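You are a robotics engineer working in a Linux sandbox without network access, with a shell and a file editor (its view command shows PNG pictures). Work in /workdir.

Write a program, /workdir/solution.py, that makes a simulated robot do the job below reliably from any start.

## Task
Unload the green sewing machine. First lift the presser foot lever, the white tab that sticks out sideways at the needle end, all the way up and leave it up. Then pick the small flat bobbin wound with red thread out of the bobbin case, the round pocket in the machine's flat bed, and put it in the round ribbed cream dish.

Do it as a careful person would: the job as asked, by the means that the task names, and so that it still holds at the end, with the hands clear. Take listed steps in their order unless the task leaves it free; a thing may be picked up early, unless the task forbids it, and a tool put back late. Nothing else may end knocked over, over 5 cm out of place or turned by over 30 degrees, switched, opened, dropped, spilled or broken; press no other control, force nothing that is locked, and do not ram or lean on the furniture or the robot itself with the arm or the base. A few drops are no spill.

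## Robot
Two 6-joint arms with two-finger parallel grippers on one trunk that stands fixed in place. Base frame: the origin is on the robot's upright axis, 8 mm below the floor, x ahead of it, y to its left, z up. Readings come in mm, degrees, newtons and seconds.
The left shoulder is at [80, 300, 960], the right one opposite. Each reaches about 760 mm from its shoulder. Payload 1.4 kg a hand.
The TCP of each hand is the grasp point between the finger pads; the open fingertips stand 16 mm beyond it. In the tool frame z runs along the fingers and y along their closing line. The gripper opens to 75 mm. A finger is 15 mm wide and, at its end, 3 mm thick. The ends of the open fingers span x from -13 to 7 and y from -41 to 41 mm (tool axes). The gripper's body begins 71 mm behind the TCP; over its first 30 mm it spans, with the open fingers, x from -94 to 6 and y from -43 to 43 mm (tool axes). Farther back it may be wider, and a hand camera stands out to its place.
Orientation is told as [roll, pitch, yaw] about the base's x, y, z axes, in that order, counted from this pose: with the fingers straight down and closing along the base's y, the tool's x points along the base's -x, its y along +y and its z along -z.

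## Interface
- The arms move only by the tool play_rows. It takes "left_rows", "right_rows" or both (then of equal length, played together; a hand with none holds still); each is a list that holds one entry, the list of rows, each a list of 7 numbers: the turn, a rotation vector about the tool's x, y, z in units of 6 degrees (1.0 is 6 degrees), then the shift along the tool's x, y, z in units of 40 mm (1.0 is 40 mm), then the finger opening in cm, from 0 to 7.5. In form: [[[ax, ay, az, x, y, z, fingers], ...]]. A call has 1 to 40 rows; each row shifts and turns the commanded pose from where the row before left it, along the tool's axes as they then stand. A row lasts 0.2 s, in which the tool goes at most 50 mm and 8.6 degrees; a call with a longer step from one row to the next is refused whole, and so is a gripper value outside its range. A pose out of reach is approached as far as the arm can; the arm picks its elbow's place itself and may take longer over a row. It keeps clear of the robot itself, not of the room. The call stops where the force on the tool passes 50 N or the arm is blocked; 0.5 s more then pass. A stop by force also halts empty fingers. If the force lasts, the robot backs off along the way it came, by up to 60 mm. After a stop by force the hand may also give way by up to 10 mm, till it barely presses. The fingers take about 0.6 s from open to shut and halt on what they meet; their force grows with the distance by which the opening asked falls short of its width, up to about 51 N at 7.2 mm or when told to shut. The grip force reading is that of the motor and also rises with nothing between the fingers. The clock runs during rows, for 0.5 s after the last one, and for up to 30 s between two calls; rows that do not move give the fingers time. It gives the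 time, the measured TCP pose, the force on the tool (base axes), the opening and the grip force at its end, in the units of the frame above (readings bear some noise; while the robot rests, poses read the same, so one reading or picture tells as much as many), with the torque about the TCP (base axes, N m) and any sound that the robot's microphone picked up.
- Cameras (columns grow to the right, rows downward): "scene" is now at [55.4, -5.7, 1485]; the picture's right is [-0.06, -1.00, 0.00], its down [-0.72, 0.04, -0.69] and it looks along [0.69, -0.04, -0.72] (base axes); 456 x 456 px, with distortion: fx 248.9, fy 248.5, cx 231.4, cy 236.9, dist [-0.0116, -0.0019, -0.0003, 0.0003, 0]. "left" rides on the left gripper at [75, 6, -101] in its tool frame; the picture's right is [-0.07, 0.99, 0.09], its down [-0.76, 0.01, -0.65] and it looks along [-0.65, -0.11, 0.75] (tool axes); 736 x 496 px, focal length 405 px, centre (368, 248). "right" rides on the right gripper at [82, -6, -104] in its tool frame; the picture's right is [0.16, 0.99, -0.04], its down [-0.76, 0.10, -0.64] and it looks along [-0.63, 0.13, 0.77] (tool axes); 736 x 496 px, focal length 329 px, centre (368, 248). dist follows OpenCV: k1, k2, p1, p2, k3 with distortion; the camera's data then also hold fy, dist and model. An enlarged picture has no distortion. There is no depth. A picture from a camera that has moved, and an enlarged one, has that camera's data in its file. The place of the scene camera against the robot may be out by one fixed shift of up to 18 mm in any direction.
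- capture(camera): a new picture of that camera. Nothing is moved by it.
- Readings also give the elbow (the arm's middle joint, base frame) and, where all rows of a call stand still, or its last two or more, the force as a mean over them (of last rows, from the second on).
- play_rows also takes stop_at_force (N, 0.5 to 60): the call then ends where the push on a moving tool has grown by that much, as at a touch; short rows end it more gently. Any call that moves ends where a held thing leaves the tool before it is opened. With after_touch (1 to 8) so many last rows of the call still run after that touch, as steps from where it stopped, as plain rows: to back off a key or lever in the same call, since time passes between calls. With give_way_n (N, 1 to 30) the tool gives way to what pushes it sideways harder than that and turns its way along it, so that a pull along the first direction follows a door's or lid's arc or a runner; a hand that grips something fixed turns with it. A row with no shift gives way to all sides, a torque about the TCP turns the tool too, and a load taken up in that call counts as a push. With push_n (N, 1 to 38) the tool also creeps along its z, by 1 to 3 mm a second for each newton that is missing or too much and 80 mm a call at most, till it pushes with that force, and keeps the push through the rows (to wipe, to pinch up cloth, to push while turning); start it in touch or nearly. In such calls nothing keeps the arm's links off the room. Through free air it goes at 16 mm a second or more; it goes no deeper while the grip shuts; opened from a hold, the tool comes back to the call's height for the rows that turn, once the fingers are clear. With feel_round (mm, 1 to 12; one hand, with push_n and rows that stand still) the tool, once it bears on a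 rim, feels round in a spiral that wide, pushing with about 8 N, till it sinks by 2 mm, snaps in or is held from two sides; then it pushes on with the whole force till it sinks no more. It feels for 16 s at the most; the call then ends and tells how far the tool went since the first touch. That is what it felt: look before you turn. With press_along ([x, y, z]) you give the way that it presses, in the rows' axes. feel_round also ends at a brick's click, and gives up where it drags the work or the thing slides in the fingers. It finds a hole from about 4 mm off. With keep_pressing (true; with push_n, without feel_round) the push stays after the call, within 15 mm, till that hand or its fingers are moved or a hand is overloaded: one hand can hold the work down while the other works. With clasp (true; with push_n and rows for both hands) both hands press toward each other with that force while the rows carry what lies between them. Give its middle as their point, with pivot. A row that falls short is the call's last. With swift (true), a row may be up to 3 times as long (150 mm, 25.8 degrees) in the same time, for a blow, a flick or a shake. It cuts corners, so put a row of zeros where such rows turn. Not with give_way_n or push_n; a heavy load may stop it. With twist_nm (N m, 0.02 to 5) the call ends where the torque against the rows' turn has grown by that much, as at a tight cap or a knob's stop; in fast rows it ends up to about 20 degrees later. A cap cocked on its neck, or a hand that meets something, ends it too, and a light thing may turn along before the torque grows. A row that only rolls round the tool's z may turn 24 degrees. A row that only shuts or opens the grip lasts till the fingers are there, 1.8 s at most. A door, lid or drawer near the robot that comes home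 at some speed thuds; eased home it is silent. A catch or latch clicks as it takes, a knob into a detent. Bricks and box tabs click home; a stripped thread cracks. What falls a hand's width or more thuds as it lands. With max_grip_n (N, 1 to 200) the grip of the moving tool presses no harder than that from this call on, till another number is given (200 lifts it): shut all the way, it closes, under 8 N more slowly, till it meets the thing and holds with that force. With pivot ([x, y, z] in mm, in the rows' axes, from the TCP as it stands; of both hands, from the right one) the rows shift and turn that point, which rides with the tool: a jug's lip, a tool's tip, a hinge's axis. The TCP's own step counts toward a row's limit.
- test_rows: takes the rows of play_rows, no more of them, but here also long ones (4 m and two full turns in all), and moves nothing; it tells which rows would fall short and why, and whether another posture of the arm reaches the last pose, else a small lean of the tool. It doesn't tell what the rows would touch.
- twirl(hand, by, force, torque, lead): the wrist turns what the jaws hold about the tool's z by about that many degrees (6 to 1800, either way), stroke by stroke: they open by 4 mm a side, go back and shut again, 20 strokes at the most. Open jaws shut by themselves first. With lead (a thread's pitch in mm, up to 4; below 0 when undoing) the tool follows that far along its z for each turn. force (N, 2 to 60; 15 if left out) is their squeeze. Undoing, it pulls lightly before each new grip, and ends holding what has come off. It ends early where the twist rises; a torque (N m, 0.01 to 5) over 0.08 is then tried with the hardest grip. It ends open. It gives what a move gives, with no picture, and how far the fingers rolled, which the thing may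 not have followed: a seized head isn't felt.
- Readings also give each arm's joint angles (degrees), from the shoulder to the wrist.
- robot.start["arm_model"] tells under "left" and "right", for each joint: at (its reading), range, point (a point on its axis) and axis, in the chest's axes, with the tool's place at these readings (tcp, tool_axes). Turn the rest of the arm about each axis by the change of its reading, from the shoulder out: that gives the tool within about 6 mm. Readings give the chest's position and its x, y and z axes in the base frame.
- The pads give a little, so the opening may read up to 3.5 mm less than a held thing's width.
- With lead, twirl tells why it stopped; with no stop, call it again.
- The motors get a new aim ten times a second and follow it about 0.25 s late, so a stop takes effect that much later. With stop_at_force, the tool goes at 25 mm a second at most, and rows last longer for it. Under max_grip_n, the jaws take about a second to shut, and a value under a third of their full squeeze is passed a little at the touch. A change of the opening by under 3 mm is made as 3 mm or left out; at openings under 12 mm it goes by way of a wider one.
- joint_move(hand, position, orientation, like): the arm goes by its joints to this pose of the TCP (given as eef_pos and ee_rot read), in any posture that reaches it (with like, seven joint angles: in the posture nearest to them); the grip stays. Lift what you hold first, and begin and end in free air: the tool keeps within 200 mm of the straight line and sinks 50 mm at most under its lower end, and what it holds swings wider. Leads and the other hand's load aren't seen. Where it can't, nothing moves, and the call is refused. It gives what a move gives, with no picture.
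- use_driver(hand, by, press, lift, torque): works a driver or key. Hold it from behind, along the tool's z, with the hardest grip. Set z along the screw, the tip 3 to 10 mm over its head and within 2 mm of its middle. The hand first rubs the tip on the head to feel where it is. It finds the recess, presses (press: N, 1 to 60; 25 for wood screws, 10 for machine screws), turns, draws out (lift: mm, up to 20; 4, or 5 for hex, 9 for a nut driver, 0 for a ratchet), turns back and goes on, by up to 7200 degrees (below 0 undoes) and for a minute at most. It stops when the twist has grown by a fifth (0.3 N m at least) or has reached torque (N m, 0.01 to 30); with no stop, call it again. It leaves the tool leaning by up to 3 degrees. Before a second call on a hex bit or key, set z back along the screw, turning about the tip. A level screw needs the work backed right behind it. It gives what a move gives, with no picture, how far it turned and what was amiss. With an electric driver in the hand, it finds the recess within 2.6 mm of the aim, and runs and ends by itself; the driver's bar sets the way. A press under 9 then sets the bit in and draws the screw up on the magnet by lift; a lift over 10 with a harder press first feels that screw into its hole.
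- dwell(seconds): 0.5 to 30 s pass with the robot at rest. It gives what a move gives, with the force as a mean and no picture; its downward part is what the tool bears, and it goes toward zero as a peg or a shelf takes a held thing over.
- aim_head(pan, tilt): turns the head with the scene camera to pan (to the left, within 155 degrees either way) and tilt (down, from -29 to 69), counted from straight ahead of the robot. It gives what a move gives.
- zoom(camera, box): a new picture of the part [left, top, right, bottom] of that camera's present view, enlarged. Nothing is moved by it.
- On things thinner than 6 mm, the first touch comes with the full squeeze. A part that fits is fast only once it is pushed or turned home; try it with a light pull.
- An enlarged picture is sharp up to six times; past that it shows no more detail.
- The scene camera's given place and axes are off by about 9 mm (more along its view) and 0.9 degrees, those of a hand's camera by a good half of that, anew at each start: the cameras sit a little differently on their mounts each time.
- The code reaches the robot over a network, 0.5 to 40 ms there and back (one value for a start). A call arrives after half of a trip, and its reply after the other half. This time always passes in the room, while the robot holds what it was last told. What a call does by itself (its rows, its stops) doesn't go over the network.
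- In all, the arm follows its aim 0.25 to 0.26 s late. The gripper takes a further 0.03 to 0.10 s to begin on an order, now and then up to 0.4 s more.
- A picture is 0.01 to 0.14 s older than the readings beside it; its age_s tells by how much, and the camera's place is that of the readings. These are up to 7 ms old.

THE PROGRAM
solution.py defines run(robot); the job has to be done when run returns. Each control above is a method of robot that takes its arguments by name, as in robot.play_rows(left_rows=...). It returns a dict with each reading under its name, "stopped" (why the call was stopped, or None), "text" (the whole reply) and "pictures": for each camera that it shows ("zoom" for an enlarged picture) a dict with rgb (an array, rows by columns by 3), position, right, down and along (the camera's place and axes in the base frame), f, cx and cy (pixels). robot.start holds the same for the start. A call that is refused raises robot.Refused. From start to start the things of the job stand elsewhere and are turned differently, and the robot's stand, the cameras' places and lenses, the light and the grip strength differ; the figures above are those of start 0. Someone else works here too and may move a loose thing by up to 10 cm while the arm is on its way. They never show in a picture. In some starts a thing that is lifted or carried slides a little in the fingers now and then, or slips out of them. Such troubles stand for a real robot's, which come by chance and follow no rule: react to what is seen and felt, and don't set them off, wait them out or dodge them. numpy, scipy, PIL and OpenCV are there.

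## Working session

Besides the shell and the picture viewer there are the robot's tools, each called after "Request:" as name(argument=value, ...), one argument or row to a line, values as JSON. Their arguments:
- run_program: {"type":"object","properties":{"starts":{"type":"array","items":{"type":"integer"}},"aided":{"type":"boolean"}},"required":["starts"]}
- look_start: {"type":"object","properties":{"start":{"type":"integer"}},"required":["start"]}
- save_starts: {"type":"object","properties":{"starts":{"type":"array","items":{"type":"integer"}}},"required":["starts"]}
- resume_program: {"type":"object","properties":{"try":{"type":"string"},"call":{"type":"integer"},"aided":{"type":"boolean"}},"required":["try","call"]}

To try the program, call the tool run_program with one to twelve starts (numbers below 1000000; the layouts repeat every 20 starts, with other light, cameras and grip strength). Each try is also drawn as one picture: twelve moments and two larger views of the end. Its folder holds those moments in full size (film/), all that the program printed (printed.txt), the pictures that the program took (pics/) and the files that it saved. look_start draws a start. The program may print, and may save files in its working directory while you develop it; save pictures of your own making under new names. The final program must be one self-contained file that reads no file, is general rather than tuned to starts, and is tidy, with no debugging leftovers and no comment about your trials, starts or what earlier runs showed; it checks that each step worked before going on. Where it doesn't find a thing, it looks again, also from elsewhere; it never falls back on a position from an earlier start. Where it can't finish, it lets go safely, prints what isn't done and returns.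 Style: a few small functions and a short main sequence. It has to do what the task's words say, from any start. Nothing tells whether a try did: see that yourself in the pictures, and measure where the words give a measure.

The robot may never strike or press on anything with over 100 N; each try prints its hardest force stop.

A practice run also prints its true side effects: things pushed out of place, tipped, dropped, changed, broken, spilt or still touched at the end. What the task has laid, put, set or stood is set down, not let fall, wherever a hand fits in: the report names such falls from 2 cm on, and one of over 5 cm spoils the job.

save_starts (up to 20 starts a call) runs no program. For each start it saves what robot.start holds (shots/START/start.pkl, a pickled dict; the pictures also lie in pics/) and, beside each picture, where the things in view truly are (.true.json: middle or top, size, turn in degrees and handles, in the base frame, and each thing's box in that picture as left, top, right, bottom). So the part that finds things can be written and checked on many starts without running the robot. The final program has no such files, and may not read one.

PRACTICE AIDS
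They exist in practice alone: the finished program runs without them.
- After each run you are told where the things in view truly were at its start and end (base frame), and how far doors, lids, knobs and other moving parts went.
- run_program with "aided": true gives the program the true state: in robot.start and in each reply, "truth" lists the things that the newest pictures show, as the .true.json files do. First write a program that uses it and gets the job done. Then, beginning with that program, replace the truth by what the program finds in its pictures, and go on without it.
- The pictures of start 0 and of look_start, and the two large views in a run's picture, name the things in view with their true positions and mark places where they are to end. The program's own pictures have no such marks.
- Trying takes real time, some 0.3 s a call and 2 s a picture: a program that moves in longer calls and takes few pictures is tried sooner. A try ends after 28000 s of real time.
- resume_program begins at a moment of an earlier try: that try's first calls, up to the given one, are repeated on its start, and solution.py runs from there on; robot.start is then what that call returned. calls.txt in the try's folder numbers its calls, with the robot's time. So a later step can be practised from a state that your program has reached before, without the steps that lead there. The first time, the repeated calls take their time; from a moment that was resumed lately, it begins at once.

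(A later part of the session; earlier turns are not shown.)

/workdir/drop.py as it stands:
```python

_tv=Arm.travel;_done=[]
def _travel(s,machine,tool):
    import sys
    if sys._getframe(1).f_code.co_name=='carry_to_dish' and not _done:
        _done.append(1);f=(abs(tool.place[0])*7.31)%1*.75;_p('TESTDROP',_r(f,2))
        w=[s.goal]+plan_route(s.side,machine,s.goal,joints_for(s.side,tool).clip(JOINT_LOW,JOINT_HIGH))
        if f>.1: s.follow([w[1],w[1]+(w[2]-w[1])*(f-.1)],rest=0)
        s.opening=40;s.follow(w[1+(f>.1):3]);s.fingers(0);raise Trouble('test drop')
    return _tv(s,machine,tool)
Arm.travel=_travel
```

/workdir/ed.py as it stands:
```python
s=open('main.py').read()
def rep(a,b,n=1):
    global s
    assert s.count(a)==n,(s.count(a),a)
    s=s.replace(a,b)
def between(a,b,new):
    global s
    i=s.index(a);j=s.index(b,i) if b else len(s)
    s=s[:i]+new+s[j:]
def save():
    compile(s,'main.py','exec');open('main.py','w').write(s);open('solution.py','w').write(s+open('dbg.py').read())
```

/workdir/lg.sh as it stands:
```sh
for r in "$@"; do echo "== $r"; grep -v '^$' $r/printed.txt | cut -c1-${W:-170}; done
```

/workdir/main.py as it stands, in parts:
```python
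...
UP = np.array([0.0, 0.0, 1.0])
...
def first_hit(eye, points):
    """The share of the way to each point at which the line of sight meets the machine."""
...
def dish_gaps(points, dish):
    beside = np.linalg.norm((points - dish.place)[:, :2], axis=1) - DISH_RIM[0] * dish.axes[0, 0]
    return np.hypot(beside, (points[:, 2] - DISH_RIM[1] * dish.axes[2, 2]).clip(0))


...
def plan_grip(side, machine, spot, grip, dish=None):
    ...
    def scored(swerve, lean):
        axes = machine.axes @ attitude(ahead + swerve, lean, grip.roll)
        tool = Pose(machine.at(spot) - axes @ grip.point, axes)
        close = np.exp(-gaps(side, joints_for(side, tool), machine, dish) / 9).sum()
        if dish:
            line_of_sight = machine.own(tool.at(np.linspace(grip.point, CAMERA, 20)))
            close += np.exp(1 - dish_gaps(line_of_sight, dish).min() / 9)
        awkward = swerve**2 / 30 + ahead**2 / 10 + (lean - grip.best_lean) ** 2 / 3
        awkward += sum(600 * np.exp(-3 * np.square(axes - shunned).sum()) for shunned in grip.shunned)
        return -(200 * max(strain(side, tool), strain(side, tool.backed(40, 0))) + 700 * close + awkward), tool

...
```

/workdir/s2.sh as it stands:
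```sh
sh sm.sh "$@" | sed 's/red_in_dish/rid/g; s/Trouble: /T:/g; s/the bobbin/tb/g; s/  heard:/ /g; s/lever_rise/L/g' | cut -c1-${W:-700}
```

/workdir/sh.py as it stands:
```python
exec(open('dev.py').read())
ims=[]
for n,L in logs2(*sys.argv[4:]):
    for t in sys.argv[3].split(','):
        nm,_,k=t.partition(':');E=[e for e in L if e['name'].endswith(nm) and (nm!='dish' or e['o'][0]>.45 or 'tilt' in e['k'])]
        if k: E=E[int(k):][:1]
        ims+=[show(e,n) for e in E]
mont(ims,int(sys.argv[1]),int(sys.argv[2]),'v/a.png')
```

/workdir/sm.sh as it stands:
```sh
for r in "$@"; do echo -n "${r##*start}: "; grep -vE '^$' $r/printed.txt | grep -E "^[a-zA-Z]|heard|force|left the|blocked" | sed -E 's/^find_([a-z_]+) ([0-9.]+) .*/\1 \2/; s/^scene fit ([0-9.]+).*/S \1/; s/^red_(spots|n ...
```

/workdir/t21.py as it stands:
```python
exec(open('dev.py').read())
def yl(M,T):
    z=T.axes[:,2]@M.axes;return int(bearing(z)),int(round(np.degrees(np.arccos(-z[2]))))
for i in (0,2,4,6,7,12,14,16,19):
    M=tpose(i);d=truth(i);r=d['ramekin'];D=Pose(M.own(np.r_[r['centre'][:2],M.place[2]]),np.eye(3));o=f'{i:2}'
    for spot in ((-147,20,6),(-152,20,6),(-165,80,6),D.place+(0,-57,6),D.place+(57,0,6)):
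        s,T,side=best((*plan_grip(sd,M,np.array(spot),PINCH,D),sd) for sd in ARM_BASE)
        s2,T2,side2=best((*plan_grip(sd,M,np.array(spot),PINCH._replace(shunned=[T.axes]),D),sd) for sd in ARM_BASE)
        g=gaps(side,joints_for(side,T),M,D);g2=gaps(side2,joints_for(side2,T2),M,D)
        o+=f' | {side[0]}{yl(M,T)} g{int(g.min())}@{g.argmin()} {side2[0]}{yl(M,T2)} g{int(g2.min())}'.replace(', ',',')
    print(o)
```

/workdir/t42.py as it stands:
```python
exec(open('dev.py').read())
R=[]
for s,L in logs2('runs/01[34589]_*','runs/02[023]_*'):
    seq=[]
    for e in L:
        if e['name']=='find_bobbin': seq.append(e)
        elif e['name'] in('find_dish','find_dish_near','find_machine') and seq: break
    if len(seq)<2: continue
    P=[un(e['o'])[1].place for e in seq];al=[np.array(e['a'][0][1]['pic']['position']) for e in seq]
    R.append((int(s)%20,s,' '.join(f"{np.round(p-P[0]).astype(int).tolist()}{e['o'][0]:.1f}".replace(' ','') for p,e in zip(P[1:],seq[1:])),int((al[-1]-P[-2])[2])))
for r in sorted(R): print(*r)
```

View /workdir/v/a.png

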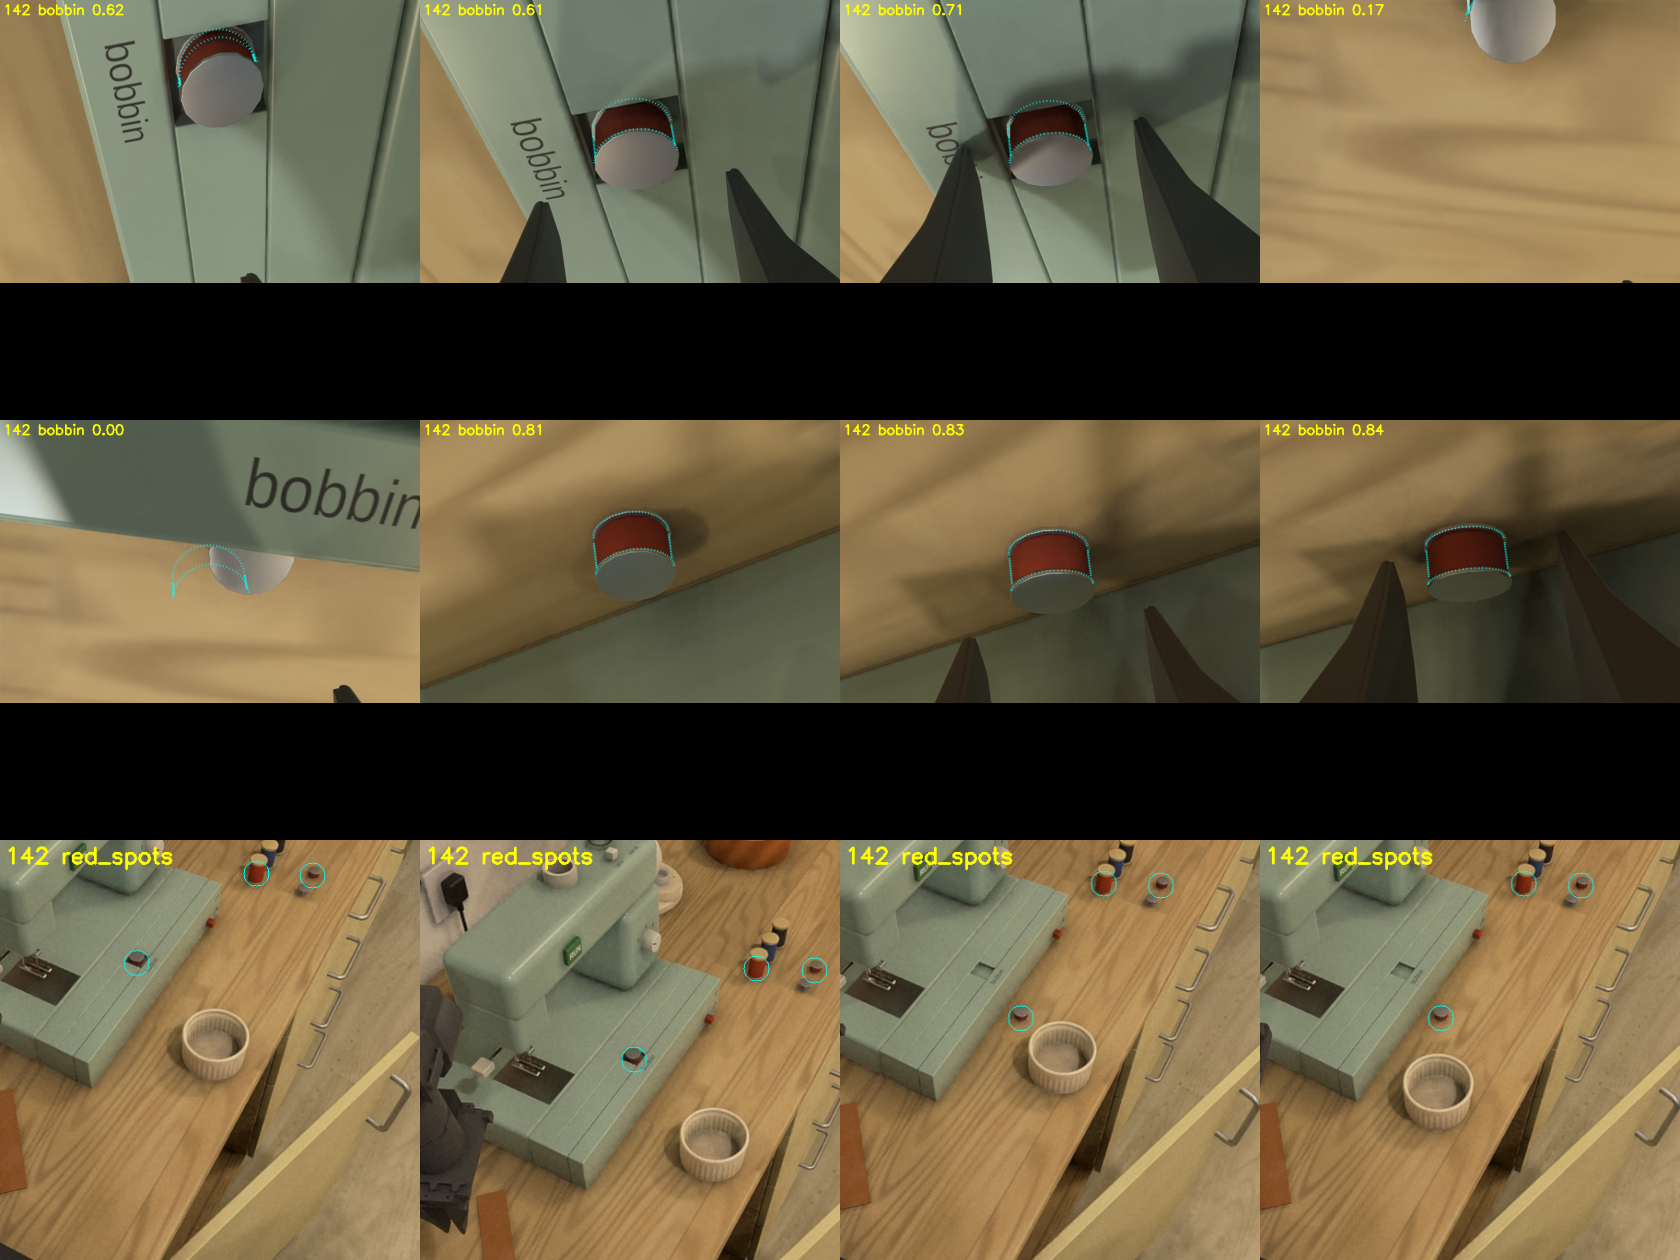

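```bash
cd /workdir && python - <<'E'
exec(open('ed.py').read())
rep('''            close += np.exp(1 - dish_gaps(line_of_sight, dish).min() / 9)
''','''            close += np.exp(1 - dish_gaps(line_of_sight, dish).min() / 9)
            close += 3 * (first_hit(line_of_sight[-1], spot[None] + 10 * UP)[0] < 1)
''')
save()
E
cat main.py dbg.py drop.py > solution.py; python t21.py
```

```text
 0 | r(12,40) g3@6 r(12,40) g3 | r(17,36) g5@0 r(21,38) g5 | r(7,26) g5@0 r(55,28) g0 | r(78,34) g5@0 r(86,34) g5 | r(70,30) g2@0 r(70,30) g2
 2 | l(-16,20) g0@0 l(-24,32) g-1 | l(-17,28) g5@3 l(-17,18) g2 | l(-46,24) g4@3 l(-130,10) g0 | l(-167,16) g2@6 l(-27,30) g0 | l(-165,14) g4@6 l(-81,18) g3
 4 | r(-4,42) g5@0 r(7,42) g5 | r(-4,40) g5@0 r(19,40) g5 | r(31,36) g5@0 r(0,30) g5 | r(-6,18) g3@1 r(-18,30) g2 | r(-64,38) g1@6 r(-64,38) g1
 6 | l(-28,46) g-1@0 l(-32,44) g-3 | l(-33,44) g1@0 l(-33,44) g1 | l(-22,36) g5@0 l(-22,36) g5 | l(-166,14) g2@6 l(-22,26) g1 | l(-159,28) g3@6 l(-83,18) g3
 7 | r(-7,46) g5@0 r(-7,46) g5 | r(-11,44) g5@0 r(-7,44) g5 | r(16,40) g5@0 r(-63,36) g5 | r(-10,20) g3@0 r(-2,18) g2 | r(-78,26) g3@6 r(-74,26) g2
12 | l(-13,46) g-7@2 l(-13,46) g-7 | l(-17,44) g-7@2 l(-21,42) g-4 | l(-58,36) g4@6 l(-54,36) g3 | l(-18,36) g2@0 l(-18,36) g2 | l(-63,38) g1@6 l(-63,38) g1
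14 | r(0,42) g5@0 r(7,42) g5 | r(0,40) g5@0 r(19,42) g5 | r(20,32) g-4@1 r(44,46) g-1 | r(-6,18) g3@1 r(53,40) g-1 | r(-63,38) g1@6 r(-63,38) g1
16 | l(-17,42) g1@0 l(-17,42) g1 | l(-18,40) g5@0 l(-18,40) g5 | l(-128,10) g-1@2 l(-20,18) g2 | r(-19,38) g2@0 r(-23,38) g1 | l(-169,16) g5@0 l(-81,18) g3
19 | r(0,42) g5@0 r(-7,42) g5 | r(0,40) g5@0 r(20,40) g5 | r(18,34) g5@0 r(46,38) g5 | r(78,34) g5@0 r(94,34) g5 | l(-71,30) g2@6 r(69,36) g2
```

Request:
run_program(
  starts=[142,127,130,117,132,129],
)

```text
start 142: the program ran to its end; ended at 138 s after 96 calls; force stops 0; side effects: none; picture: runs/024_start142/film.png
truly, at the start (base frame, mm): presser foot lever middle [456.0, 456.0, 873.0], slid to 13.2 (shut 0.0, open 13.0); wound bobbin middle [580.0, 334.0, 833.0], turned 177.0 degrees; ramekin middle [516.0, 189.0, 797.0], turned 12.0 degrees; stiff leather strap middle [289.0, 371.0, 775.0], turned -50.0 degrees; sewing machine middle [596.0, 433.0, 909.0], turned -3.0 degrees; potted money plant middle [266.0, 612.0, 898.0], turned -3.0 degrees; sewing machine switch middle [732.0, 283.0, 791.0], slid to -0.0 (shut 0.0, open 22.0); hand wheel middle [799.0, 441.0, 978.0], turned to -0.0 degrees (shut 0.0, open 360.0)
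truly, at the end (base frame, mm): presser foot lever middle [456.0, 456.0, 886.0], slid to 0.0 (shut 0.0, open 13.0); wound bobbin middle [462.0, 184.0, 792.0], turned -134.0 degrees; ramekin middle [460.0, 181.0, 797.0], turned 12.0 degrees; stiff leather strap middle [289.0, 371.0, 775.0], turned -50.0 degrees; potted money plant middle [266.0, 612.0, 898.0], turned -3.0 degrees; sewing run key middle [564.0, 401.0, 993.0], slid to -0.0 (shut 0.0, open 3.0); sewing machine middle [596.0, 433.0, 909.0], turned -3.0 degrees; book middle [-54.0, 636.0, 754.0], turned -5.0 degrees; book middle [-55.0, 636.0, 720.0], turned -3.0 degrees
truly, parts that move: presser foot lever slides from 0 (shut) to 13 (open) mm: 13.2 at the start, 0 to 13.2 on the way, 0 at the end; sewing machine switch slides from 0 (shut) to 22 (open) mm: -0 at the start, -0 to -0 on the way, -0 at the end; hand wheel turns from 0 (shut) to 360 (open) degrees: -0 at the start, -0 to -0 on the way, -0 at the end; needle bar slides from 0 (shut) to 19 (open) mm: -0 at the start, -0 to -0 on the way, -0 at the end; stitch length dial turns from 0 (shut) to 120 (open) degrees: 0 at the start, 0 to 0 on the way, 0 at the end; bobbin winder switch slides from 0 (shut) to 22 (open) mm: 0 at the start, 0 to 0 on the way, 0 at the end; sewing run key slides from 0 (shut) to 3 (open) mm: -0 at the start, -0 to -0 on the way, -0 at the end; left craft sideboard door turns from 0 (shut) to 100 (open) degrees: 18.2 at the start, 18.2 to 18.2 on the way, 18.2 at the end

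start 127: the program ran to its end; ended at 138 s after 105 calls; force stops 0; side effects: none; picture: runs/024_start127/film.png
truly, at the start (base frame, mm): presser foot lever middle [729.0, 25.0, 884.0], slid to 13.2 (shut 0.0, open 13.0); ramekin middle [558.0, -185.0, 805.0], turned 160.0 degrees; book middle [455.0, 492.0, 772.0], turned -45.0 degrees; book middle [454.0, 492.0, 735.0], turned -43.0 degrees; stiff leather strap middle [486.0, 97.0, 785.0], turned -38.0 degrees; book middle [455.0, 492.0, 708.0], turned -45.0 degrees; book middle [333.0, 567.0, 1051.0], turned -44.0 degrees; book middle [453.0, 493.0, 679.0], turned -43.0 degrees; potted money plant middle [648.0, 224.0, 909.0], turned -55.0 degrees; sewing machine switch middle [828.0, -285.0, 801.0], slid to -0.0 (shut 0.0, open 22.0); book middle [458.0, 489.0, 1258.0], turned -43.0 degrees
truly, at the end (base frame, mm): presser foot lever middle [732.0, 27.0, 897.0], slid to 0.0 (shut 0.0, open 13.0); wound bobbin middle [613.0, -202.0, 801.0], turned -41.0 degrees; ramekin middle [622.0, -201.0, 805.0], turned 155.0 degrees; book middle [455.0, 492.0, 772.0], turned -45.0 degrees; book middle [454.0, 492.0, 735.0], turned -43.0 degrees; stiff leather strap middle [486.0, 97.0, 785.0], turned -38.0 degrees; book middle [455.0, 492.0, 708.0], turned -45.0 degrees; book middle [333.0, 567.0, 1051.0], turned -44.0 degrees; book middle [453.0, 493.0, 679.0], turned -43.0 degrees; potted money plant middle [648.0, 224.0, 909.0], turned -55.0 degrees; sewing machine switch middle [828.0, -284.0, 801.0], slid to -0.0 (shut 0.0, open 22.0); book middle [458.0, 489.0, 1258.0], turned -43.0 degrees
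truly, parts that move: presser foot lever slides from 0 (shut) to 13 (open) mm: 13.2 at the start, -0 to 13.2 on the way, 0 at the end; sewing machine switch slides from 0 (shut) to 22 (open) mm: -0 at the start, -0 to -0 on the way, -0 at the end; sewing run key slides from 0 (shut) to 3 (open) mm: -0 at the start, -0 to -0 on the way, -0 at the end; stitch length dial turns from 0 (shut) to 120 (open) degrees: 0 at the start, 0 to 0 on the way, 0 at the end; needle bar slides from 0 (shut) to 19 (open) mm: -0 at the start, -0 to -0 on the way, -0 at the end; bobbin winder switch slides from 0 (shut) to 22 (open) mm: 0 at the start, 0 to 0 on the way, 0 at the end; hand wheel turns from 0 (shut) to 360 (open) degrees: -0 at the start, -0 to -0 on the way, -0 at the end

start 130: the program ran to its end; ended at 166 s after 132 calls; force stops 0; side effects: none; picture: runs/024_start130/film.png
truly, at the start (base frame, mm): presser foot lever middle [530.0, 464.0, 887.0], slid to 13.2 (shut 0.0, open 13.0); ramekin middle [514.0, 204.0, 810.0], turned -20.0 degrees; stiff leather strap middle [340.0, 349.0, 788.0], turned 9.0 degrees; needle bar middle [566.0, 442.0, 901.0], slid to -0.0 (shut 0.0, open 19.0); potted money plant middle [363.0, 573.0, 912.0], turned 47.0 degrees; sewing machine middle [670.0, 440.0, 923.0], turned -4.0 degrees; stitch length dial middle [806.0, 386.0, 912.0], turned to 0.0 degrees (shut 0.0, open 120.0)
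truly, at the end (base frame, mm): presser foot lever middle [530.0, 464.0, 900.0], slid to 0.0 (shut 0.0, open 13.0); wound bobbin middle [506.0, 205.0, 801.0], turned 45.0 degrees; ramekin middle [514.0, 204.0, 810.0], turned -20.0 degrees; stiff leather strap middle [340.0, 349.0, 788.0], turned 9.0 degrees; potted money plant middle [363.0, 573.0, 912.0], turned 47.0 degrees; book middle [22.0, 649.0, 769.0], turned -5.0 degrees; book middle [21.0, 649.0, 735.0], turned -4.0 degrees; sewing run key middle [638.0, 409.0, 1007.0], slid to -0.0 (shut 0.0, open 3.0); book middle [22.0, 649.0, 707.0], turned -5.0 degrees; book middle [20.0, 649.0, 681.0], turned -4.0 degrees
truly, parts that move: presser foot lever slides from 0 (shut) to 13 (open) mm: 13.2 at the start, -0 to 13.2 on the way, 0 at the end; needle bar slides from 0 (shut) to 19 (open) mm: -0 at the start, -0 to -0 on the way, -0 at the end; stitch length dial turns from 0 (shut) to 120 (open) degrees: 0 at the start, 0 to 0 on the way, 0 at the end; sewing run key slides from 0 (shut) to 3 (open) mm: -0 at the start, -0 to -0 on the way, -0 at the end; sewing machine switch slides from 0 (shut) to 22 (open) mm: -0 at the start, -0 to -0 on the way, -0 at the end; bobbin winder switch slides from 0 (shut) to 22 (open) mm: 0 at the start, 0 to 0 on the way, 0 at the end; hand wheel turns from 0 (shut) to 360 (open) degrees: -0 at the start, -0 to -0 on the way, -0 at the end; left craft sideboard door turns from 0 (shut) to 100 (open) degrees: 11.7 at the start, 11.7 to 11.7 on the way, 11.7 at the end

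start 117: the program ran to its end; ended at 126 s after 93 calls; force stops 0; side effects: none; picture: runs/024_start117/film.png
truly, at the start (base frame, mm): presser foot lever middle [714.0, 59.0, 882.0], slid to 13.2 (shut 0.0, open 13.0); ramekin middle [502.0, -87.0, 806.0], turned -99.0 degrees; stiff leather strap middle [494.0, 103.0, 783.0], turned -28.0 degrees; potted money plant middle [672.0, 291.0, 907.0], turned -8.0 degrees; book middle [398.0, 498.0, 765.0], turned -39.0 degrees; book middle [397.0, 499.0, 729.0], turned -38.0 degrees; book middle [398.0, 498.0, 701.0], turned -40.0 degrees; book middle [396.0, 499.0, 675.0], turned -38.0 degrees; book middle [270.0, 562.0, 1057.0], turned -38.0 degrees; book middle [248.0, 587.0, 1062.0], turned -38.0 degrees; book middle [220.0, 604.0, 1059.0], turned -38.0 degrees
truly, at the end (base frame, mm): presser foot lever middle [717.0, 62.0, 895.0], slid to 0.0 (shut 0.0, open 13.0); wound bobbin middle [537.0, -145.0, 796.0], turned 23.0 degrees; ramekin middle [543.0, -142.0, 806.0], turned -100.0 degrees; stiff leather strap middle [494.0, 103.0, 783.0], turned -28.0 degrees; potted money plant middle [672.0, 291.0, 907.0], turned -8.0 degrees; book middle [398.0, 498.0, 765.0], turned -39.0 degrees; book middle [397.0, 499.0, 729.0], turned -38.0 degrees; book middle [398.0, 498.0, 701.0], turned -40.0 degrees; book middle [396.0, 499.0, 675.0], turned -38.0 degrees; book middle [270.0, 562.0, 1057.0], turned -38.0 degrees; book middle [248.0, 587.0, 1062.0], turned -38.0 degrees; book middle [220.0, 604.0, 1059.0], turned -38.0 degrees
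truly, parts that move: presser foot lever slides from 0 (shut) to 13 (open) mm: 13.2 at the start, -0 to 13.2 on the way, 0 at the end; needle bar slides from 0 (shut) to 19 (open) mm: -0 at the start, -0 to -0 on the way, -0 at the end; sewing run key slides from 0 (shut) to 3 (open) mm: -0 at the start, -0 to -0 on the way, -0 at the end; stitch length dial turns from 0 (shut) to 120 (open) degrees: 0 at the start, 0 to 0 on the way, 0 at the end; sewing machine switch slides from 0 (shut) to 22 (open) mm: -0 at the start, -0 to -0 on the way, -0 at the end; hand wheel turns from 0 (shut) to 360 (open) degrees: -0 at the start, -0 to -0 on the way, 0 at the end; bobbin winder switch slides from 0 (shut) to 22 (open) mm: 0 at the start, 0 to 0 on the way, 0 at the end; left craft sideboard door turns from 0 (shut) to 100 (open) degrees: 0 at the start, 0 to 0 on the way, 0 at the end

start 132: the program ran to its end; ended at 347 s after 255 calls; force stops 0; side effects: none; picture: runs/024_start132/film.png
truly, at the start (base frame, mm): presser foot lever middle [762.0, 432.0, 882.0], slid to 13.2 (shut 0.0, open 13.0); ramekin middle [628.0, 227.0, 806.0], turned 113.0 degrees; stiff leather strap middle [599.0, 456.0, 783.0], turned -57.0 degrees
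truly, at the end (base frame, mm): presser foot lever middle [764.0, 433.0, 895.0], slid to 0.0 (shut 0.0, open 13.0); ramekin middle [629.0, 226.0, 806.0], turned 111.0 degrees; stiff leather strap middle [599.0, 456.0, 783.0], turned -57.0 degrees
truly, parts that move: presser foot lever slides from 0 (shut) to 13 (open) mm: 13.2 at the start, 0 to 13.2 on the way, 0 at the end; sewing run key slides from 0 (shut) to 3 (open) mm: -0 at the start, -0 to -0 on the way, -0 at the end; stitch length dial turns from 0 (shut) to 120 (open) degrees: 0 at the start, 0 to 0 on the way, 0 at the end; sewing machine switch slides from 0 (shut) to 22 (open) mm: -0 at the start, -0 to -0 on the way, -0 at the end; hand wheel turns from 0 (shut) to 360 (open) degrees: -0 at the start, -0 to -0 on the way, -0 at the end; needle bar slides from 0 (shut) to 19 (open) mm: -0 at the start, -0 to -0 on the way, -0 at the end; left craft sideboard door turns from 0 (shut) to 100 (open) degrees: 0 at the start, 0 to 0 on the way, 0 at the end

start 129: the program ran to its end; ended at 134 s after 105 calls; force stops 0; side effects: none; picture: runs/024_start129/film.png
truly, at the start (base frame, mm): presser foot lever middle [715.0, 28.0, 889.0], slid to 13.2 (shut 0.0, open 13.0); ramekin middle [371.0, -42.0, 810.0], turned -51.0 degrees; stiff leather strap middle [511.0, 27.0, 790.0], turned -59.0 degrees; book middle [430.0, 487.0, 774.0], turned -43.0 degrees; potted money plant middle [705.0, 256.0, 914.0], turned -76.0 degrees; book middle [429.0, 488.0, 739.0], turned -42.0 degrees; book middle [430.0, 487.0, 711.0], turned -43.0 degrees; book middle [429.0, 489.0, 684.0], turned -42.0 degrees; book middle [307.0, 560.0, 1060.0], turned -42.0 degrees; book middle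 [286.0, 586.0, 1069.0], turned -42.0 degrees; needle bar middle [730.0, -12.0, 902.0], slid to -0.0 (shut 0.0, open 19.0); book middle [260.0, 605.0, 1066.0], turned -42.0 degrees; sewing machine switch middle [823.0, -280.0, 807.0], slid to -0.0 (shut 0.0, open 22.0); sewing run key middle [765.0, -82.0, 1009.0], slid to -0.0 (shut 0.0, open 3.0)
truly, at the end (base frame, mm): presser foot lever middle [716.0, 28.0, 902.0], slid to 0.0 (shut 0.0, open 13.0); wound bobbin middle [371.0, -44.0, 802.0], turned 101.0 degrees; ramekin middle [371.0, -42.0, 810.0], turned -51.0 degrees; stiff leather strap middle [511.0, 27.0, 790.0], turned -59.0 degrees; book middle [430.0, 487.0, 774.0], turned -43.0 degrees; potted money plant middle [705.0, 256.0, 914.0], turned -76.0 degrees; book middle [429.0, 488.0, 739.0], turned -42.0 degrees; book middle [430.0, 487.0, 711.0], turned -43.0 degrees; book middle [429.0, 489.0, 684.0], turned -42.0 degrees; book middle [307.0, 560.0, 1060.0], turned -42.0 degrees; book middle [286.0, 586.0, 1069.0], turned -42.0 degrees; needle bar middle [730.0, -11.0, 902.0], slid to -0.0 (shut 0.0, open 19.0); book middle [260.0, 605.0, 1066.0], turned -42.0 degrees; sewing run key middle [765.0, -82.0, 1009.0], slid to -0.0 (shut 0.0, open 3.0)
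truly, parts that move: presser foot lever slides from 0 (shut) to 13 (open) mm: 13.2 at the start, 0 to 13.2 on the way, 0 at the end; needle bar slides from 0 (shut) to 19 (open) mm: -0 at the start, -0 to -0 on the way, -0 at the end; sewing machine switch slides from 0 (shut) to 22 (open) mm: -0 at the start, -0 to -0 on the way, -0 at the end; sewing run key slides from 0 (shut) to 3 (open) mm: -0 at the start, -0 to -0 on the way, -0 at the end; stitch length dial turns from 0 (shut) to 120 (open) degrees: 0 at the start, 0 to 0 on the way, 0 at the end; bobbin winder switch slides from 0 (shut) to 22 (open) mm: 0 at the start, 0 to 0 on the way, 0 at the end; hand wheel turns from 0 (shut) to 360 (open) degrees: -0 at the start, -0 to -0 on the way, -0 at the end; left craft sideboard door turns from 0 (shut) to 100 (open) degrees: 0 at the start, 0 to 0 on the way, 0 at the end
```

```bash
cd /workdir && sed -i 's/^sh sm.sh "$@" | sed \x27/sh sm.sh "$@" | sed \x27s\/scene_dish[^]]*][^]]*][^]]*]\/\/g; /' s2.sh; W=1500 sh s2.sh runs/024_*; W=130 sh lg.sh runs/024_start132 | sed -n '/red_spots/,$p' | grep -v 'reach/\|^find_machine \|scene fit\|red_in' | head -90; python sh.py 6 300 find_bobbin,red_spots:-1 runs/024_start132
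```

```text
117: S.87  f.9 m.94 m.8 #18 w33.3 click m.9 L 12.0 S.88  m.8 b.85 b.85 b.86 b.06 TESTDROP.61 #51 w40.0 thud T:test drop S.88  rid.0 m.77 b.75 b.75 b.72 b.78 d.77 d.7 d.69 rid 1.0 
127: S.89  f.97 m.82 m.81 #16 w32.5 click m.84 L 12.0 S.88  m.82 b.85 b.86 b.86 b.56 TESTDROP.64 T:test drop S.87  rid.0 m.77 b.77 b.76 b.7 b.69 b.73 b.73 d.83 d.91 d.86 rid 1.0 
129: S.86  f.94 m.88 m.77 #20 w33.7 click m.87 L 12.0 S.91  m.83 b.85 b.79 b.85 b.63 TESTDROP.12 T:test drop S.86  rid.0 m.78 b.48 b.5 b.38 b.22 b.26 d.63 d.74 d.69 rid 1.0 
130: S.6 S.85  f.92 m.88 m.82 #21 w34.4 click m.88 L 12.0 S.83  m.85 b.73 b.73 b.8 b.82 b.79 b.86 b.88 TESTDROP.29 T:test drop S.83  rid.0 m.72 b.75 b.86 b.84 b.84 b.83 b.85 b.87 d.86 d.77 d.65 rid 1.0 
132: S.9  f.94 m.69 m.66 #17 w33.6 click m.67 L 11.0 S.89  m.55 b.72 b.73 b.74 b.35 TESTDROP.29 T:test drop S.87  rid.0 rid.0 rid.0 m.8 d.8 rid.0 m.48 b.0 b.0 T:tb was not found S.89  rid.0 rid.0 rid.0 m.81 d.79 rid.0 m.53 b.0 b.0 T:tb was not found S.89  rid.0 rid.0 rid.0 m.8 d.79 rid.0 m.55 b.25 b.64 b.89 T:the hand did not get where it was sent S.87  rid.0 rid.0 rid.0 m.86 d.71 rid.0 m.59 b.65 b.74 b.83 b.83 b.83 T:the hand did not get where it was sent S.86  rid.0 rid.0 rid.0 m.84 d.59 rid.0 m.62 b.0 b.0 T:tb was not found S.86  rid.0 rid.0 rid.0 m.85 d.61 rid.0 m.63 b.64 b.46 b.84 b.8 T:the hand did not get where it was sent S.87  rid.0 rid.0 rid.0 m.84 d.79 rid.0 m.55 b.0 b.0 T:tb was not found Not done: the lever is up, but tb is not in the dish. 
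142: S.56 S.73  f.89 m.91 m.86 #20 w34.3 click m.91 L 11.5 S.77  f.96 m.8 b.65 b.61 b.67 b.71 TESTDROP.32 T:test drop S.74  rid.0 m.48 b.84 b.81 b.8 b.78 d.8 d.55 d.81 rid 1.0 
red_spots [[-111.6,13.9,65.0],[-485.5,-43.8,5.0]]
red_spots [[-111.7,13.9,65.0],[-143.4,-286.1,5.0]]
  #32 43.7 l travel/_travel [712.7,266.0,907.3] e [-0.4,1.5,-1.1] w 39.8 
find_machine_near 0.55 [760.0,254.5,843.2] up [0.1,2.1] yaw 40.1 
find_bobbin 0.72 [758.2,255.7,843.2] up [0.1,0.2] yaw 39.4 
  #36 47.9 l line/reach [742.3,260.7,894.1] e [0.3,1.7,0.2] w 39.8 
find_bobbin 0.73 [757.7,255.9,843.9] up [0.1,0.2] yaw 39.4 
  #40 50.0 l line/reach [742.3,259.9,889.3] e [-0.2,0.8,0.2] w 39.8 
find_bobbin 0.74 [757.7,256.7,843.2] up [0.1,0.2] yaw 39.4 
  #43 51.6 l line/reach [747.4,260.9,863.8] e [-1.2,1.0,-0.4] w 39.8 
  #47 56.1 l line/straddle_bobbin [753.7,259.3,858.7] e [5.1,-0.6,6.5] w 39.8 
find_bobbin 0.35 [759.4,257.1,842.7] up [0.1,0.2] yaw 39.4 
  #50 58.5 l fingers/pick_bobbin [753.3,259.6,858.3] e [4.7,-0.3,6.1] w 19.6 
  #51 60.3 l line/rise [748.4,259.7,884.2] e [-0.2,-0.2,-3.0] w 19.6 
TESTDROP 0.29
  #52 62.3 l _travel/carry_to_dish [733.0,259.5,904.4] e [-2.7,2.5,-0.6] w 19.6 
  #53 64.0 l _travel/carry_to_dish [678.3,249.6,905.9] e [0.6,1.6,0.1] w 40.5 
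  #54 65.1 l fingers/_travel [676.3,249.4,904.0] e [-1.4,1.4,-1.8] w 0.0 
Trouble: test drop
  #55 71.8 l send_home/survey [215.1,618.3,884.5] e [-1.0,1.2,0.2] w 0.0 
scene_dish 0.92 [636.7,232.6,776.4] up [-0.0,-0.0] yaw 39.4 [94.5,48.9]
red_spots [[-141.5,-291.8,5.0],[-485.3,-40.6,5.0]]
red_spots [[-485.4,-43.5,5.0]]
red_spots [[-143.8,-285.8,5.0]]
  #67 81.8 l travel/_travel [625.6,253.7,922.1] e [-0.1,1.7,-0.5] w 60.0 
find_machine_near 0.8 [690.5,219.5,779.1] up [1.4,-0.5] yaw 41.7 
find_dish 0.8 [627.3,227.4,783.7] up [1.5,-1.6] yaw 41.8 
red_spots [[-154.2,67.9,5.0]]
  #69 90.0 l travel/_travel [643.4,258.8,868.0] e [0.5,-0.3,3.6] w 40.0 
find_machine_near 0.48 [687.5,264.5,787.2] up [-0.1,1.6] yaw 41.7 
find_bobbin 0.0 [681.0,283.1,786.3] up [0.0,-0.0] yaw 39.4 
  #73 94.9 l line/reach [655.1,271.0,855.1] e [-0.0,-0.4,1.9] w 40.0 
find_bobbin 0.0 [695.8,276.4,785.0] up [0.0,-0.0] yaw 39.4 
Trouble: the bobbin was not found
  #77 102.7 l send_home/survey [217.3,617.6,884.1] e [1.2,0.5,-0.2] w 40.0 
scene_dish 0.91 [637.1,232.7,775.9] up [-0.0,-0.0] yaw 39.4 [94.6,48.9]
red_spots [[-141.5,-292.1,5.0],[-485.6,-41.0,5.0]]
red_spots [[-485.8,-43.9,5.0]]
red_spots [[-143.0,-286.6,5.0]]
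  #89 112.9 l travel/_travel [627.9,253.6,924.9] e [1.8,1.2,2.8] w 60.0 
find_machine_near 0.81 [700.6,210.2,765.6] up [0.5,0.9] yaw 41.5 
find_dish 0.79 [627.5,227.0,782.9] up [1.4,-1.3] yaw 41.6 
red_spots [[-155.3,73.7,5.0],[-801.8,-6243.0,5.0]]
  #91 121.0 l travel/_travel [640.2,261.1,867.5] e [-0.2,-0.1,2.6] w 40.0 
find_machine_near 0.53 [677.7,274.0,786.7] up [-0.5,1.8] yaw 41.2 
find_bobbin 0.0 [689.7,289.6,778.0] up [0.0,-0.0] yaw 39.4 
  #95 125.7 l line/reach [651.7,273.1,855.1] e [-1.1,-0.2,1.2] w 40.0 
find_bobbin 0.0 [690.6,286.9,781.3] up [-0.0,0.0] yaw 39.4 
Trouble: the bobbin was not found
  #99 133.7 l send_home/survey [217.0,617.6,885.7] e [0.9,0.5,1.4] w 40.0 
scene_dish 0.93 [636.9,232.7,776.2] up [-0.0,-0.0] yaw 39.4 [94.5,49.0]
red_spots [[-141.5,-292.0,5.0],[-485.5,-40.9,5.0]]
red_spots [[-485.6,-43.8,5.0]]
red_spots [[-143.2,-286.4,5.0]]
  #111 144.1 l travel/_travel [627.0,253.5,924.9] e [1.2,1.2,2.5] w 60.0 
find_machine_near 0.8 [700.0,210.7,766.4] up [0.4,0.5] yaw 41.5 
find_dish 0.79 [627.2,227.1,783.4] up [1.7,-1.4] yaw 41.6 
red_spots [[-155.2,73.2,5.0]]
  #113 151.6 l travel/_travel [637.8,271.0,865.4] e [-0.0,0.1,2.2] w 40.0 
find_machine_near 0.55 [677.2,273.4,787.2] up [-0.0,1.9] yaw 40.8 
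find_bobbin 0.25 [698.1,250.8,792.8] up [-23.5,0.9] yaw -82.6 
  #117 156.5 l line/reach [650.6,284.7,854.4] e [0.6,0.5,2.5] w 40.0 
find_bobbin 0.64 [698.3,250.7,793.0] up [-44.1,-36.1] yaw -50.7 
  #122 162.8 l line/reach [679.0,255.3,849.0] e [-6.5,1.6,3.0] w 40.0 
find_bobbin 0.89 [697.2,247.2,791.8] up [-44.8,-35.3] yaw -51.7 
  #128 168.7 l line/reach [681.9,252.6,847.3] e [-6.1,2.5,22.3] w 39.8 
  #129 170.4 l line/rise [689.3,249.0,862.7] e [1.3,-1.1,2.7] w 40.0 
Trouble: the hand did not get where it was sent
  #130 177.6 l send_home/survey [218.0,616.9,883.0] e [1.9,-0.2,-1.3] w 40.0 
scene_dish 0.94 [639.4,231.9,776.1] up [-0.0,-0.0] yaw 39.4 [94.7,48.8]
red_spots [[-482.9,-30.8,5.0]]
red_spots [[-485.7,-43.7,5.0]]
red_spots [[-143.0,-286.5,5.0]]
  #142 187.9 l travel/_travel [634.6,283.3,924.6] e [0.3,1.1,2.3] w 60.0 
find_machine_near 0.86 [704.5,229.7,766.5] up [0.5,0.5] yaw 41.3 
find_dish 0.71 [631.0,227.2,783.9] up [0.8,-1.6] yaw 41.3 
red_spots [[-157.0,72.9,5.0],[-242.8,-352.0,5.0]]
  #144 195.9 l travel/_travel [640.3,273.6,868.8] e [1.1,0.2,4.7] w 40.0 
find_machine_near 0.59 [675.8,272.0,786.6] up [0.1,1.7] yaw 41.0 
find_bobbin 0.65 [697.2,250.8,792.5] up [-44.4,-35.7] yaw -51.2 
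  #148 200.4 l line/reach [655.6,270.4,874.4] e [0.6,1.0,3.2] w 40.0 
find_bobbin 0.74 [697.3,246.7,793.1] up [-44.6,-35.5] yaw -51.5 
  #155 208.2 l line/reach [684.0,249.9,848.8] e [-0.6,-0.2,2.7] w 40.0 
find_bobbin 0.83 [695.7,247.7,792.4] up [44.7,35.3] yaw 128.3 
  #159 212.2 l line/reach [687.6,248.8,842.1] e [0.9,-2.3,16.5] w 39.8 
find_bobbin 0.83 [695.0,251.9,789.5] up [-44.6,-35.5] yaw -51.5 
  #165 217.9 l line/reach [689.6,247.0,840.4] e [3.4,-7.8,17.4] w 39.8 
find_bobbin 0.83 [695.7,253.4,789.5] up [44.4,35.7] yaw 128.8 
  #171 223.7 l line/reach [690.5,247.1,838.1] e [0.9,-9.2,25.3] w 39.8 
  #172 225.4 l line/rise [687.4,250.8,846.0] e [-2.2,-5.5,-1.8] w 40.0 
```

View /workdir/v/a.png

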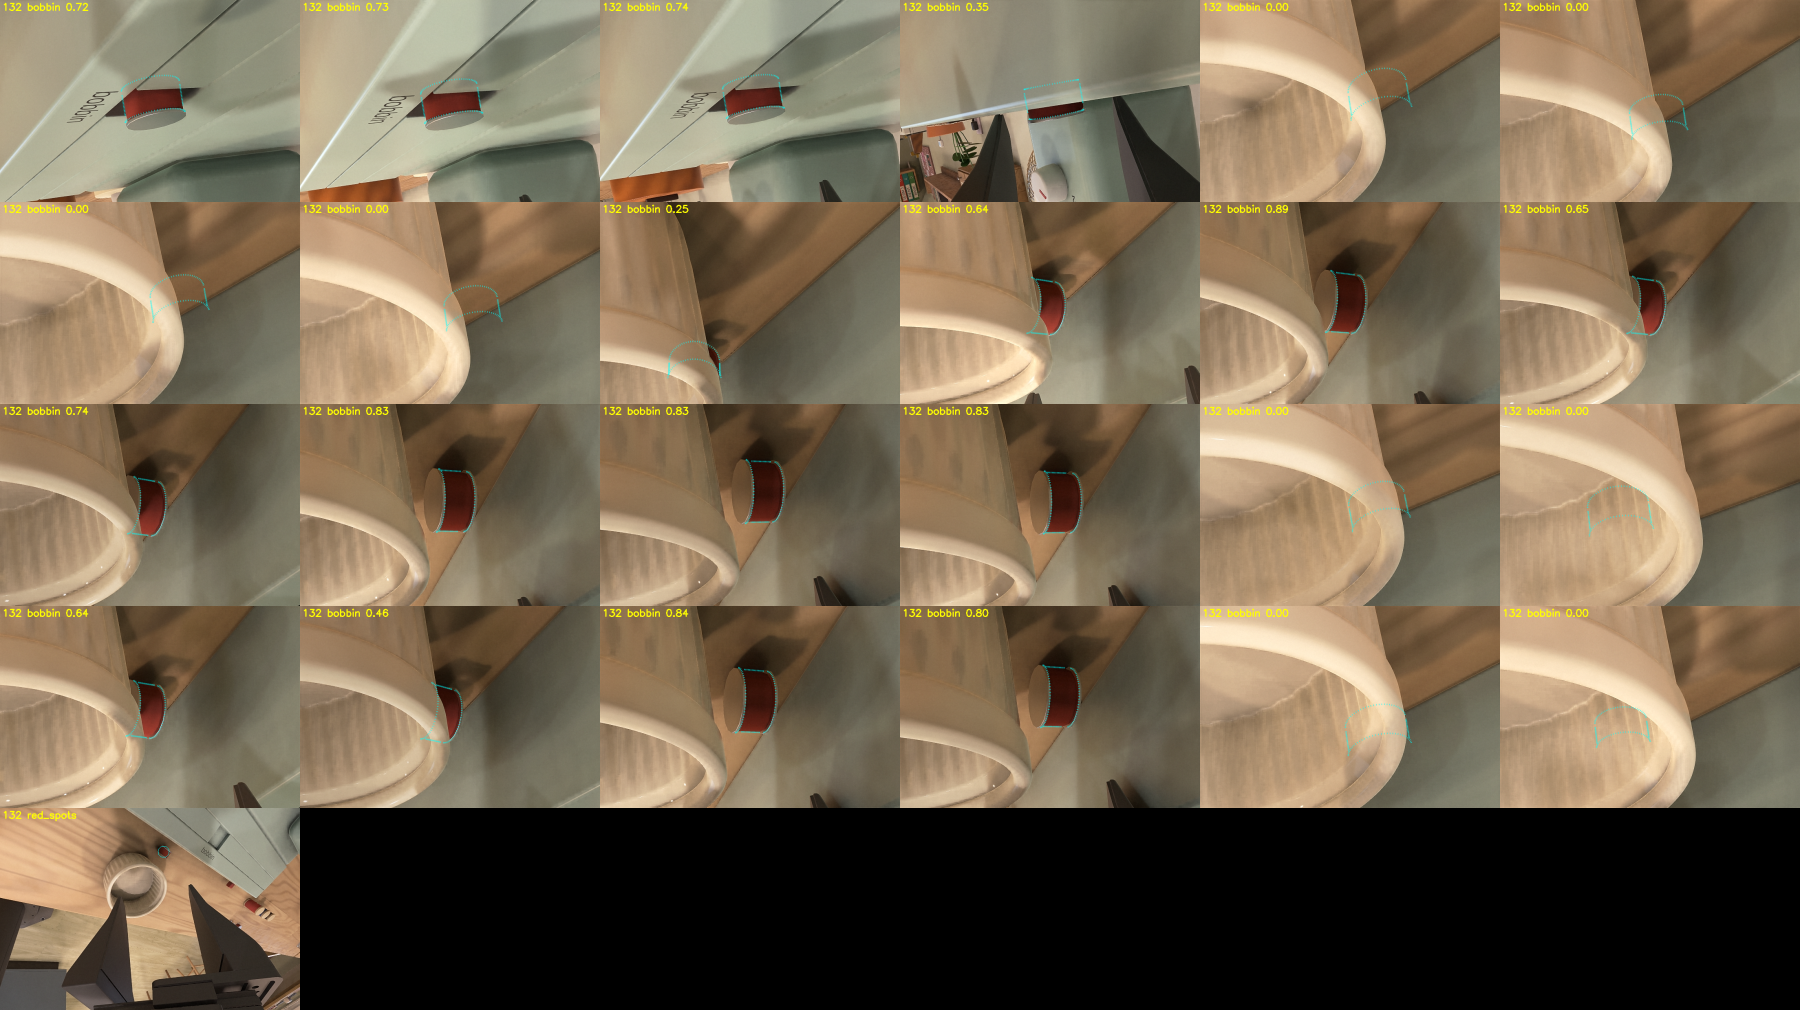

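```bash
cd /workdir && sed -i "s#logs2('runs/01\[34589\]_\*','runs/02\[023\]_\*')#logs2(*sys.argv[1:])#" t42.py && python t42.py 'runs/024_*'; cp main.py main_v7.py; cp main.py solution.py; awk 'length>122' main.py | wc -l; wc -l main.py; grep -n "def locate_bobbin" -A48 main.py
```

```text
2 142 [-1,1,1]0.6 [0,0,0]0.7 [1,0,-1]0.7 91
7 127 [0,-13,14]0.9 [-1,-11,16]0.9 [8,-8,13]0.6 -2
9 129 [1,-4,5]0.8 [2,-4,4]0.9 [3,-4,5]0.6 7
10 130 [-9,-3,-4]0.7 [-14,-8,-5]0.8 [-15,-12,-5]0.8 [-15,-12,-5]0.8 [-16,-13,-6]0.9 [-16,-13,-6]0.9 46
12 132 [-1,0,1]0.7 [-1,1,0]0.7 [1,1,0]0.3 1
17 117 [-4,2,8]0.9 [-3,1,8]0.9 [14,3,15]0.1 -5
0
940 main.py
825:def locate_bobbin(room, arm, spot, grip):
826-    """The poses of the machine and of the bobbin near a spot, as a hand above them finds them."""
827-    view = arm.look()
828-    machine = otherwise(find_machine_near(view, room.machine, spot), 0.6, room.machine)
829-    if spot[2] >= BED_TOP:
830-        room.calibrate(machine, spot)
831-    else:  # from over the table too little of the machine shows to tell more than its axes
832-        machine = machine.moved(room.machine.at(spot) - machine.at(spot))
833-    place = red_near(view, machine.at(spot))
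834-    score, bobbin = look_for_bobbin(arm, machine, place)
835-    if score < 0.55 or np.linalg.norm(bobbin.place - place) > 12:
836-        pinch = plan_grip(arm.side, machine, spot, grip, room.dish)[1]
837-        arm.reach(pinch.backed(40, 30).moved(place - machine.at(spot)))
838-        score, bobbin = look_for_bobbin(arm, machine, red_near(arm.look(), place))
839-    miss = bobbin.place - machine.at(spot)
840-    require(score > 0.4 and abs(miss[2]) < 30, "the bobbin was not found")
841-    return machine.moved(miss.clip(-20, 20)), bobbin
842-
843-
844-def pick_bobbin(room, spot):
845-    """Find the bobbin near a spot, pinch it and lift it; gives the arm that holds it."""
846-    grip = PINCH._replace(shunned=tuple(room.failed_grips))
847-    arm, pinch = room.handiest_arm(spot, grip)
848-    room.failed_grips.append(pinch.axes)
849-    arm.opening = 40
850-    arm.travel(room.machine, pinch.backed(35, 45).moved(-20 * room.machine.axes[:, 0]))
851-    arm.calibrate()
852-    machine, bobbin = locate_bobbin(room, arm, spot, grip)
853-    room.bobbin = room.taken_from = machine.own(bobbin.place)
854-    pinch = plan_grip(arm.side, machine, room.bobbin, grip, room.dish)[1]
855-    try:
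856-        straddle_bobbin(arm, *hover_over_bobbin(arm, machine, pinch))
857-        arm.fingers(0)
858-    finally:
859-        arm.rise(35)
860-    require(arm.holds_bobbin(), "the bobbin is not in the fingers")
861-    room.failed_grips.clear()
862-    return arm
863-
864-
865-def carry_to_dish(room, arm):
866-    """Bring the bobbin over the dish, following it if it is moved; gives the dish and the pose to let go in."""
867-    dish = room.dish_by(room.machine)
868-    for look in range(4):
869-        release = plan_grip(arm.side, room.machine, room.machine.own(dish.place) + SET_DOWN_HEIGHT * UP, PINCH)[1]
870-        if look == 0:
871-            arm.travel(room.machine, release.backed(60, 45))
872-        else:
873-            arm.reach(release.backed(25, 38))
```

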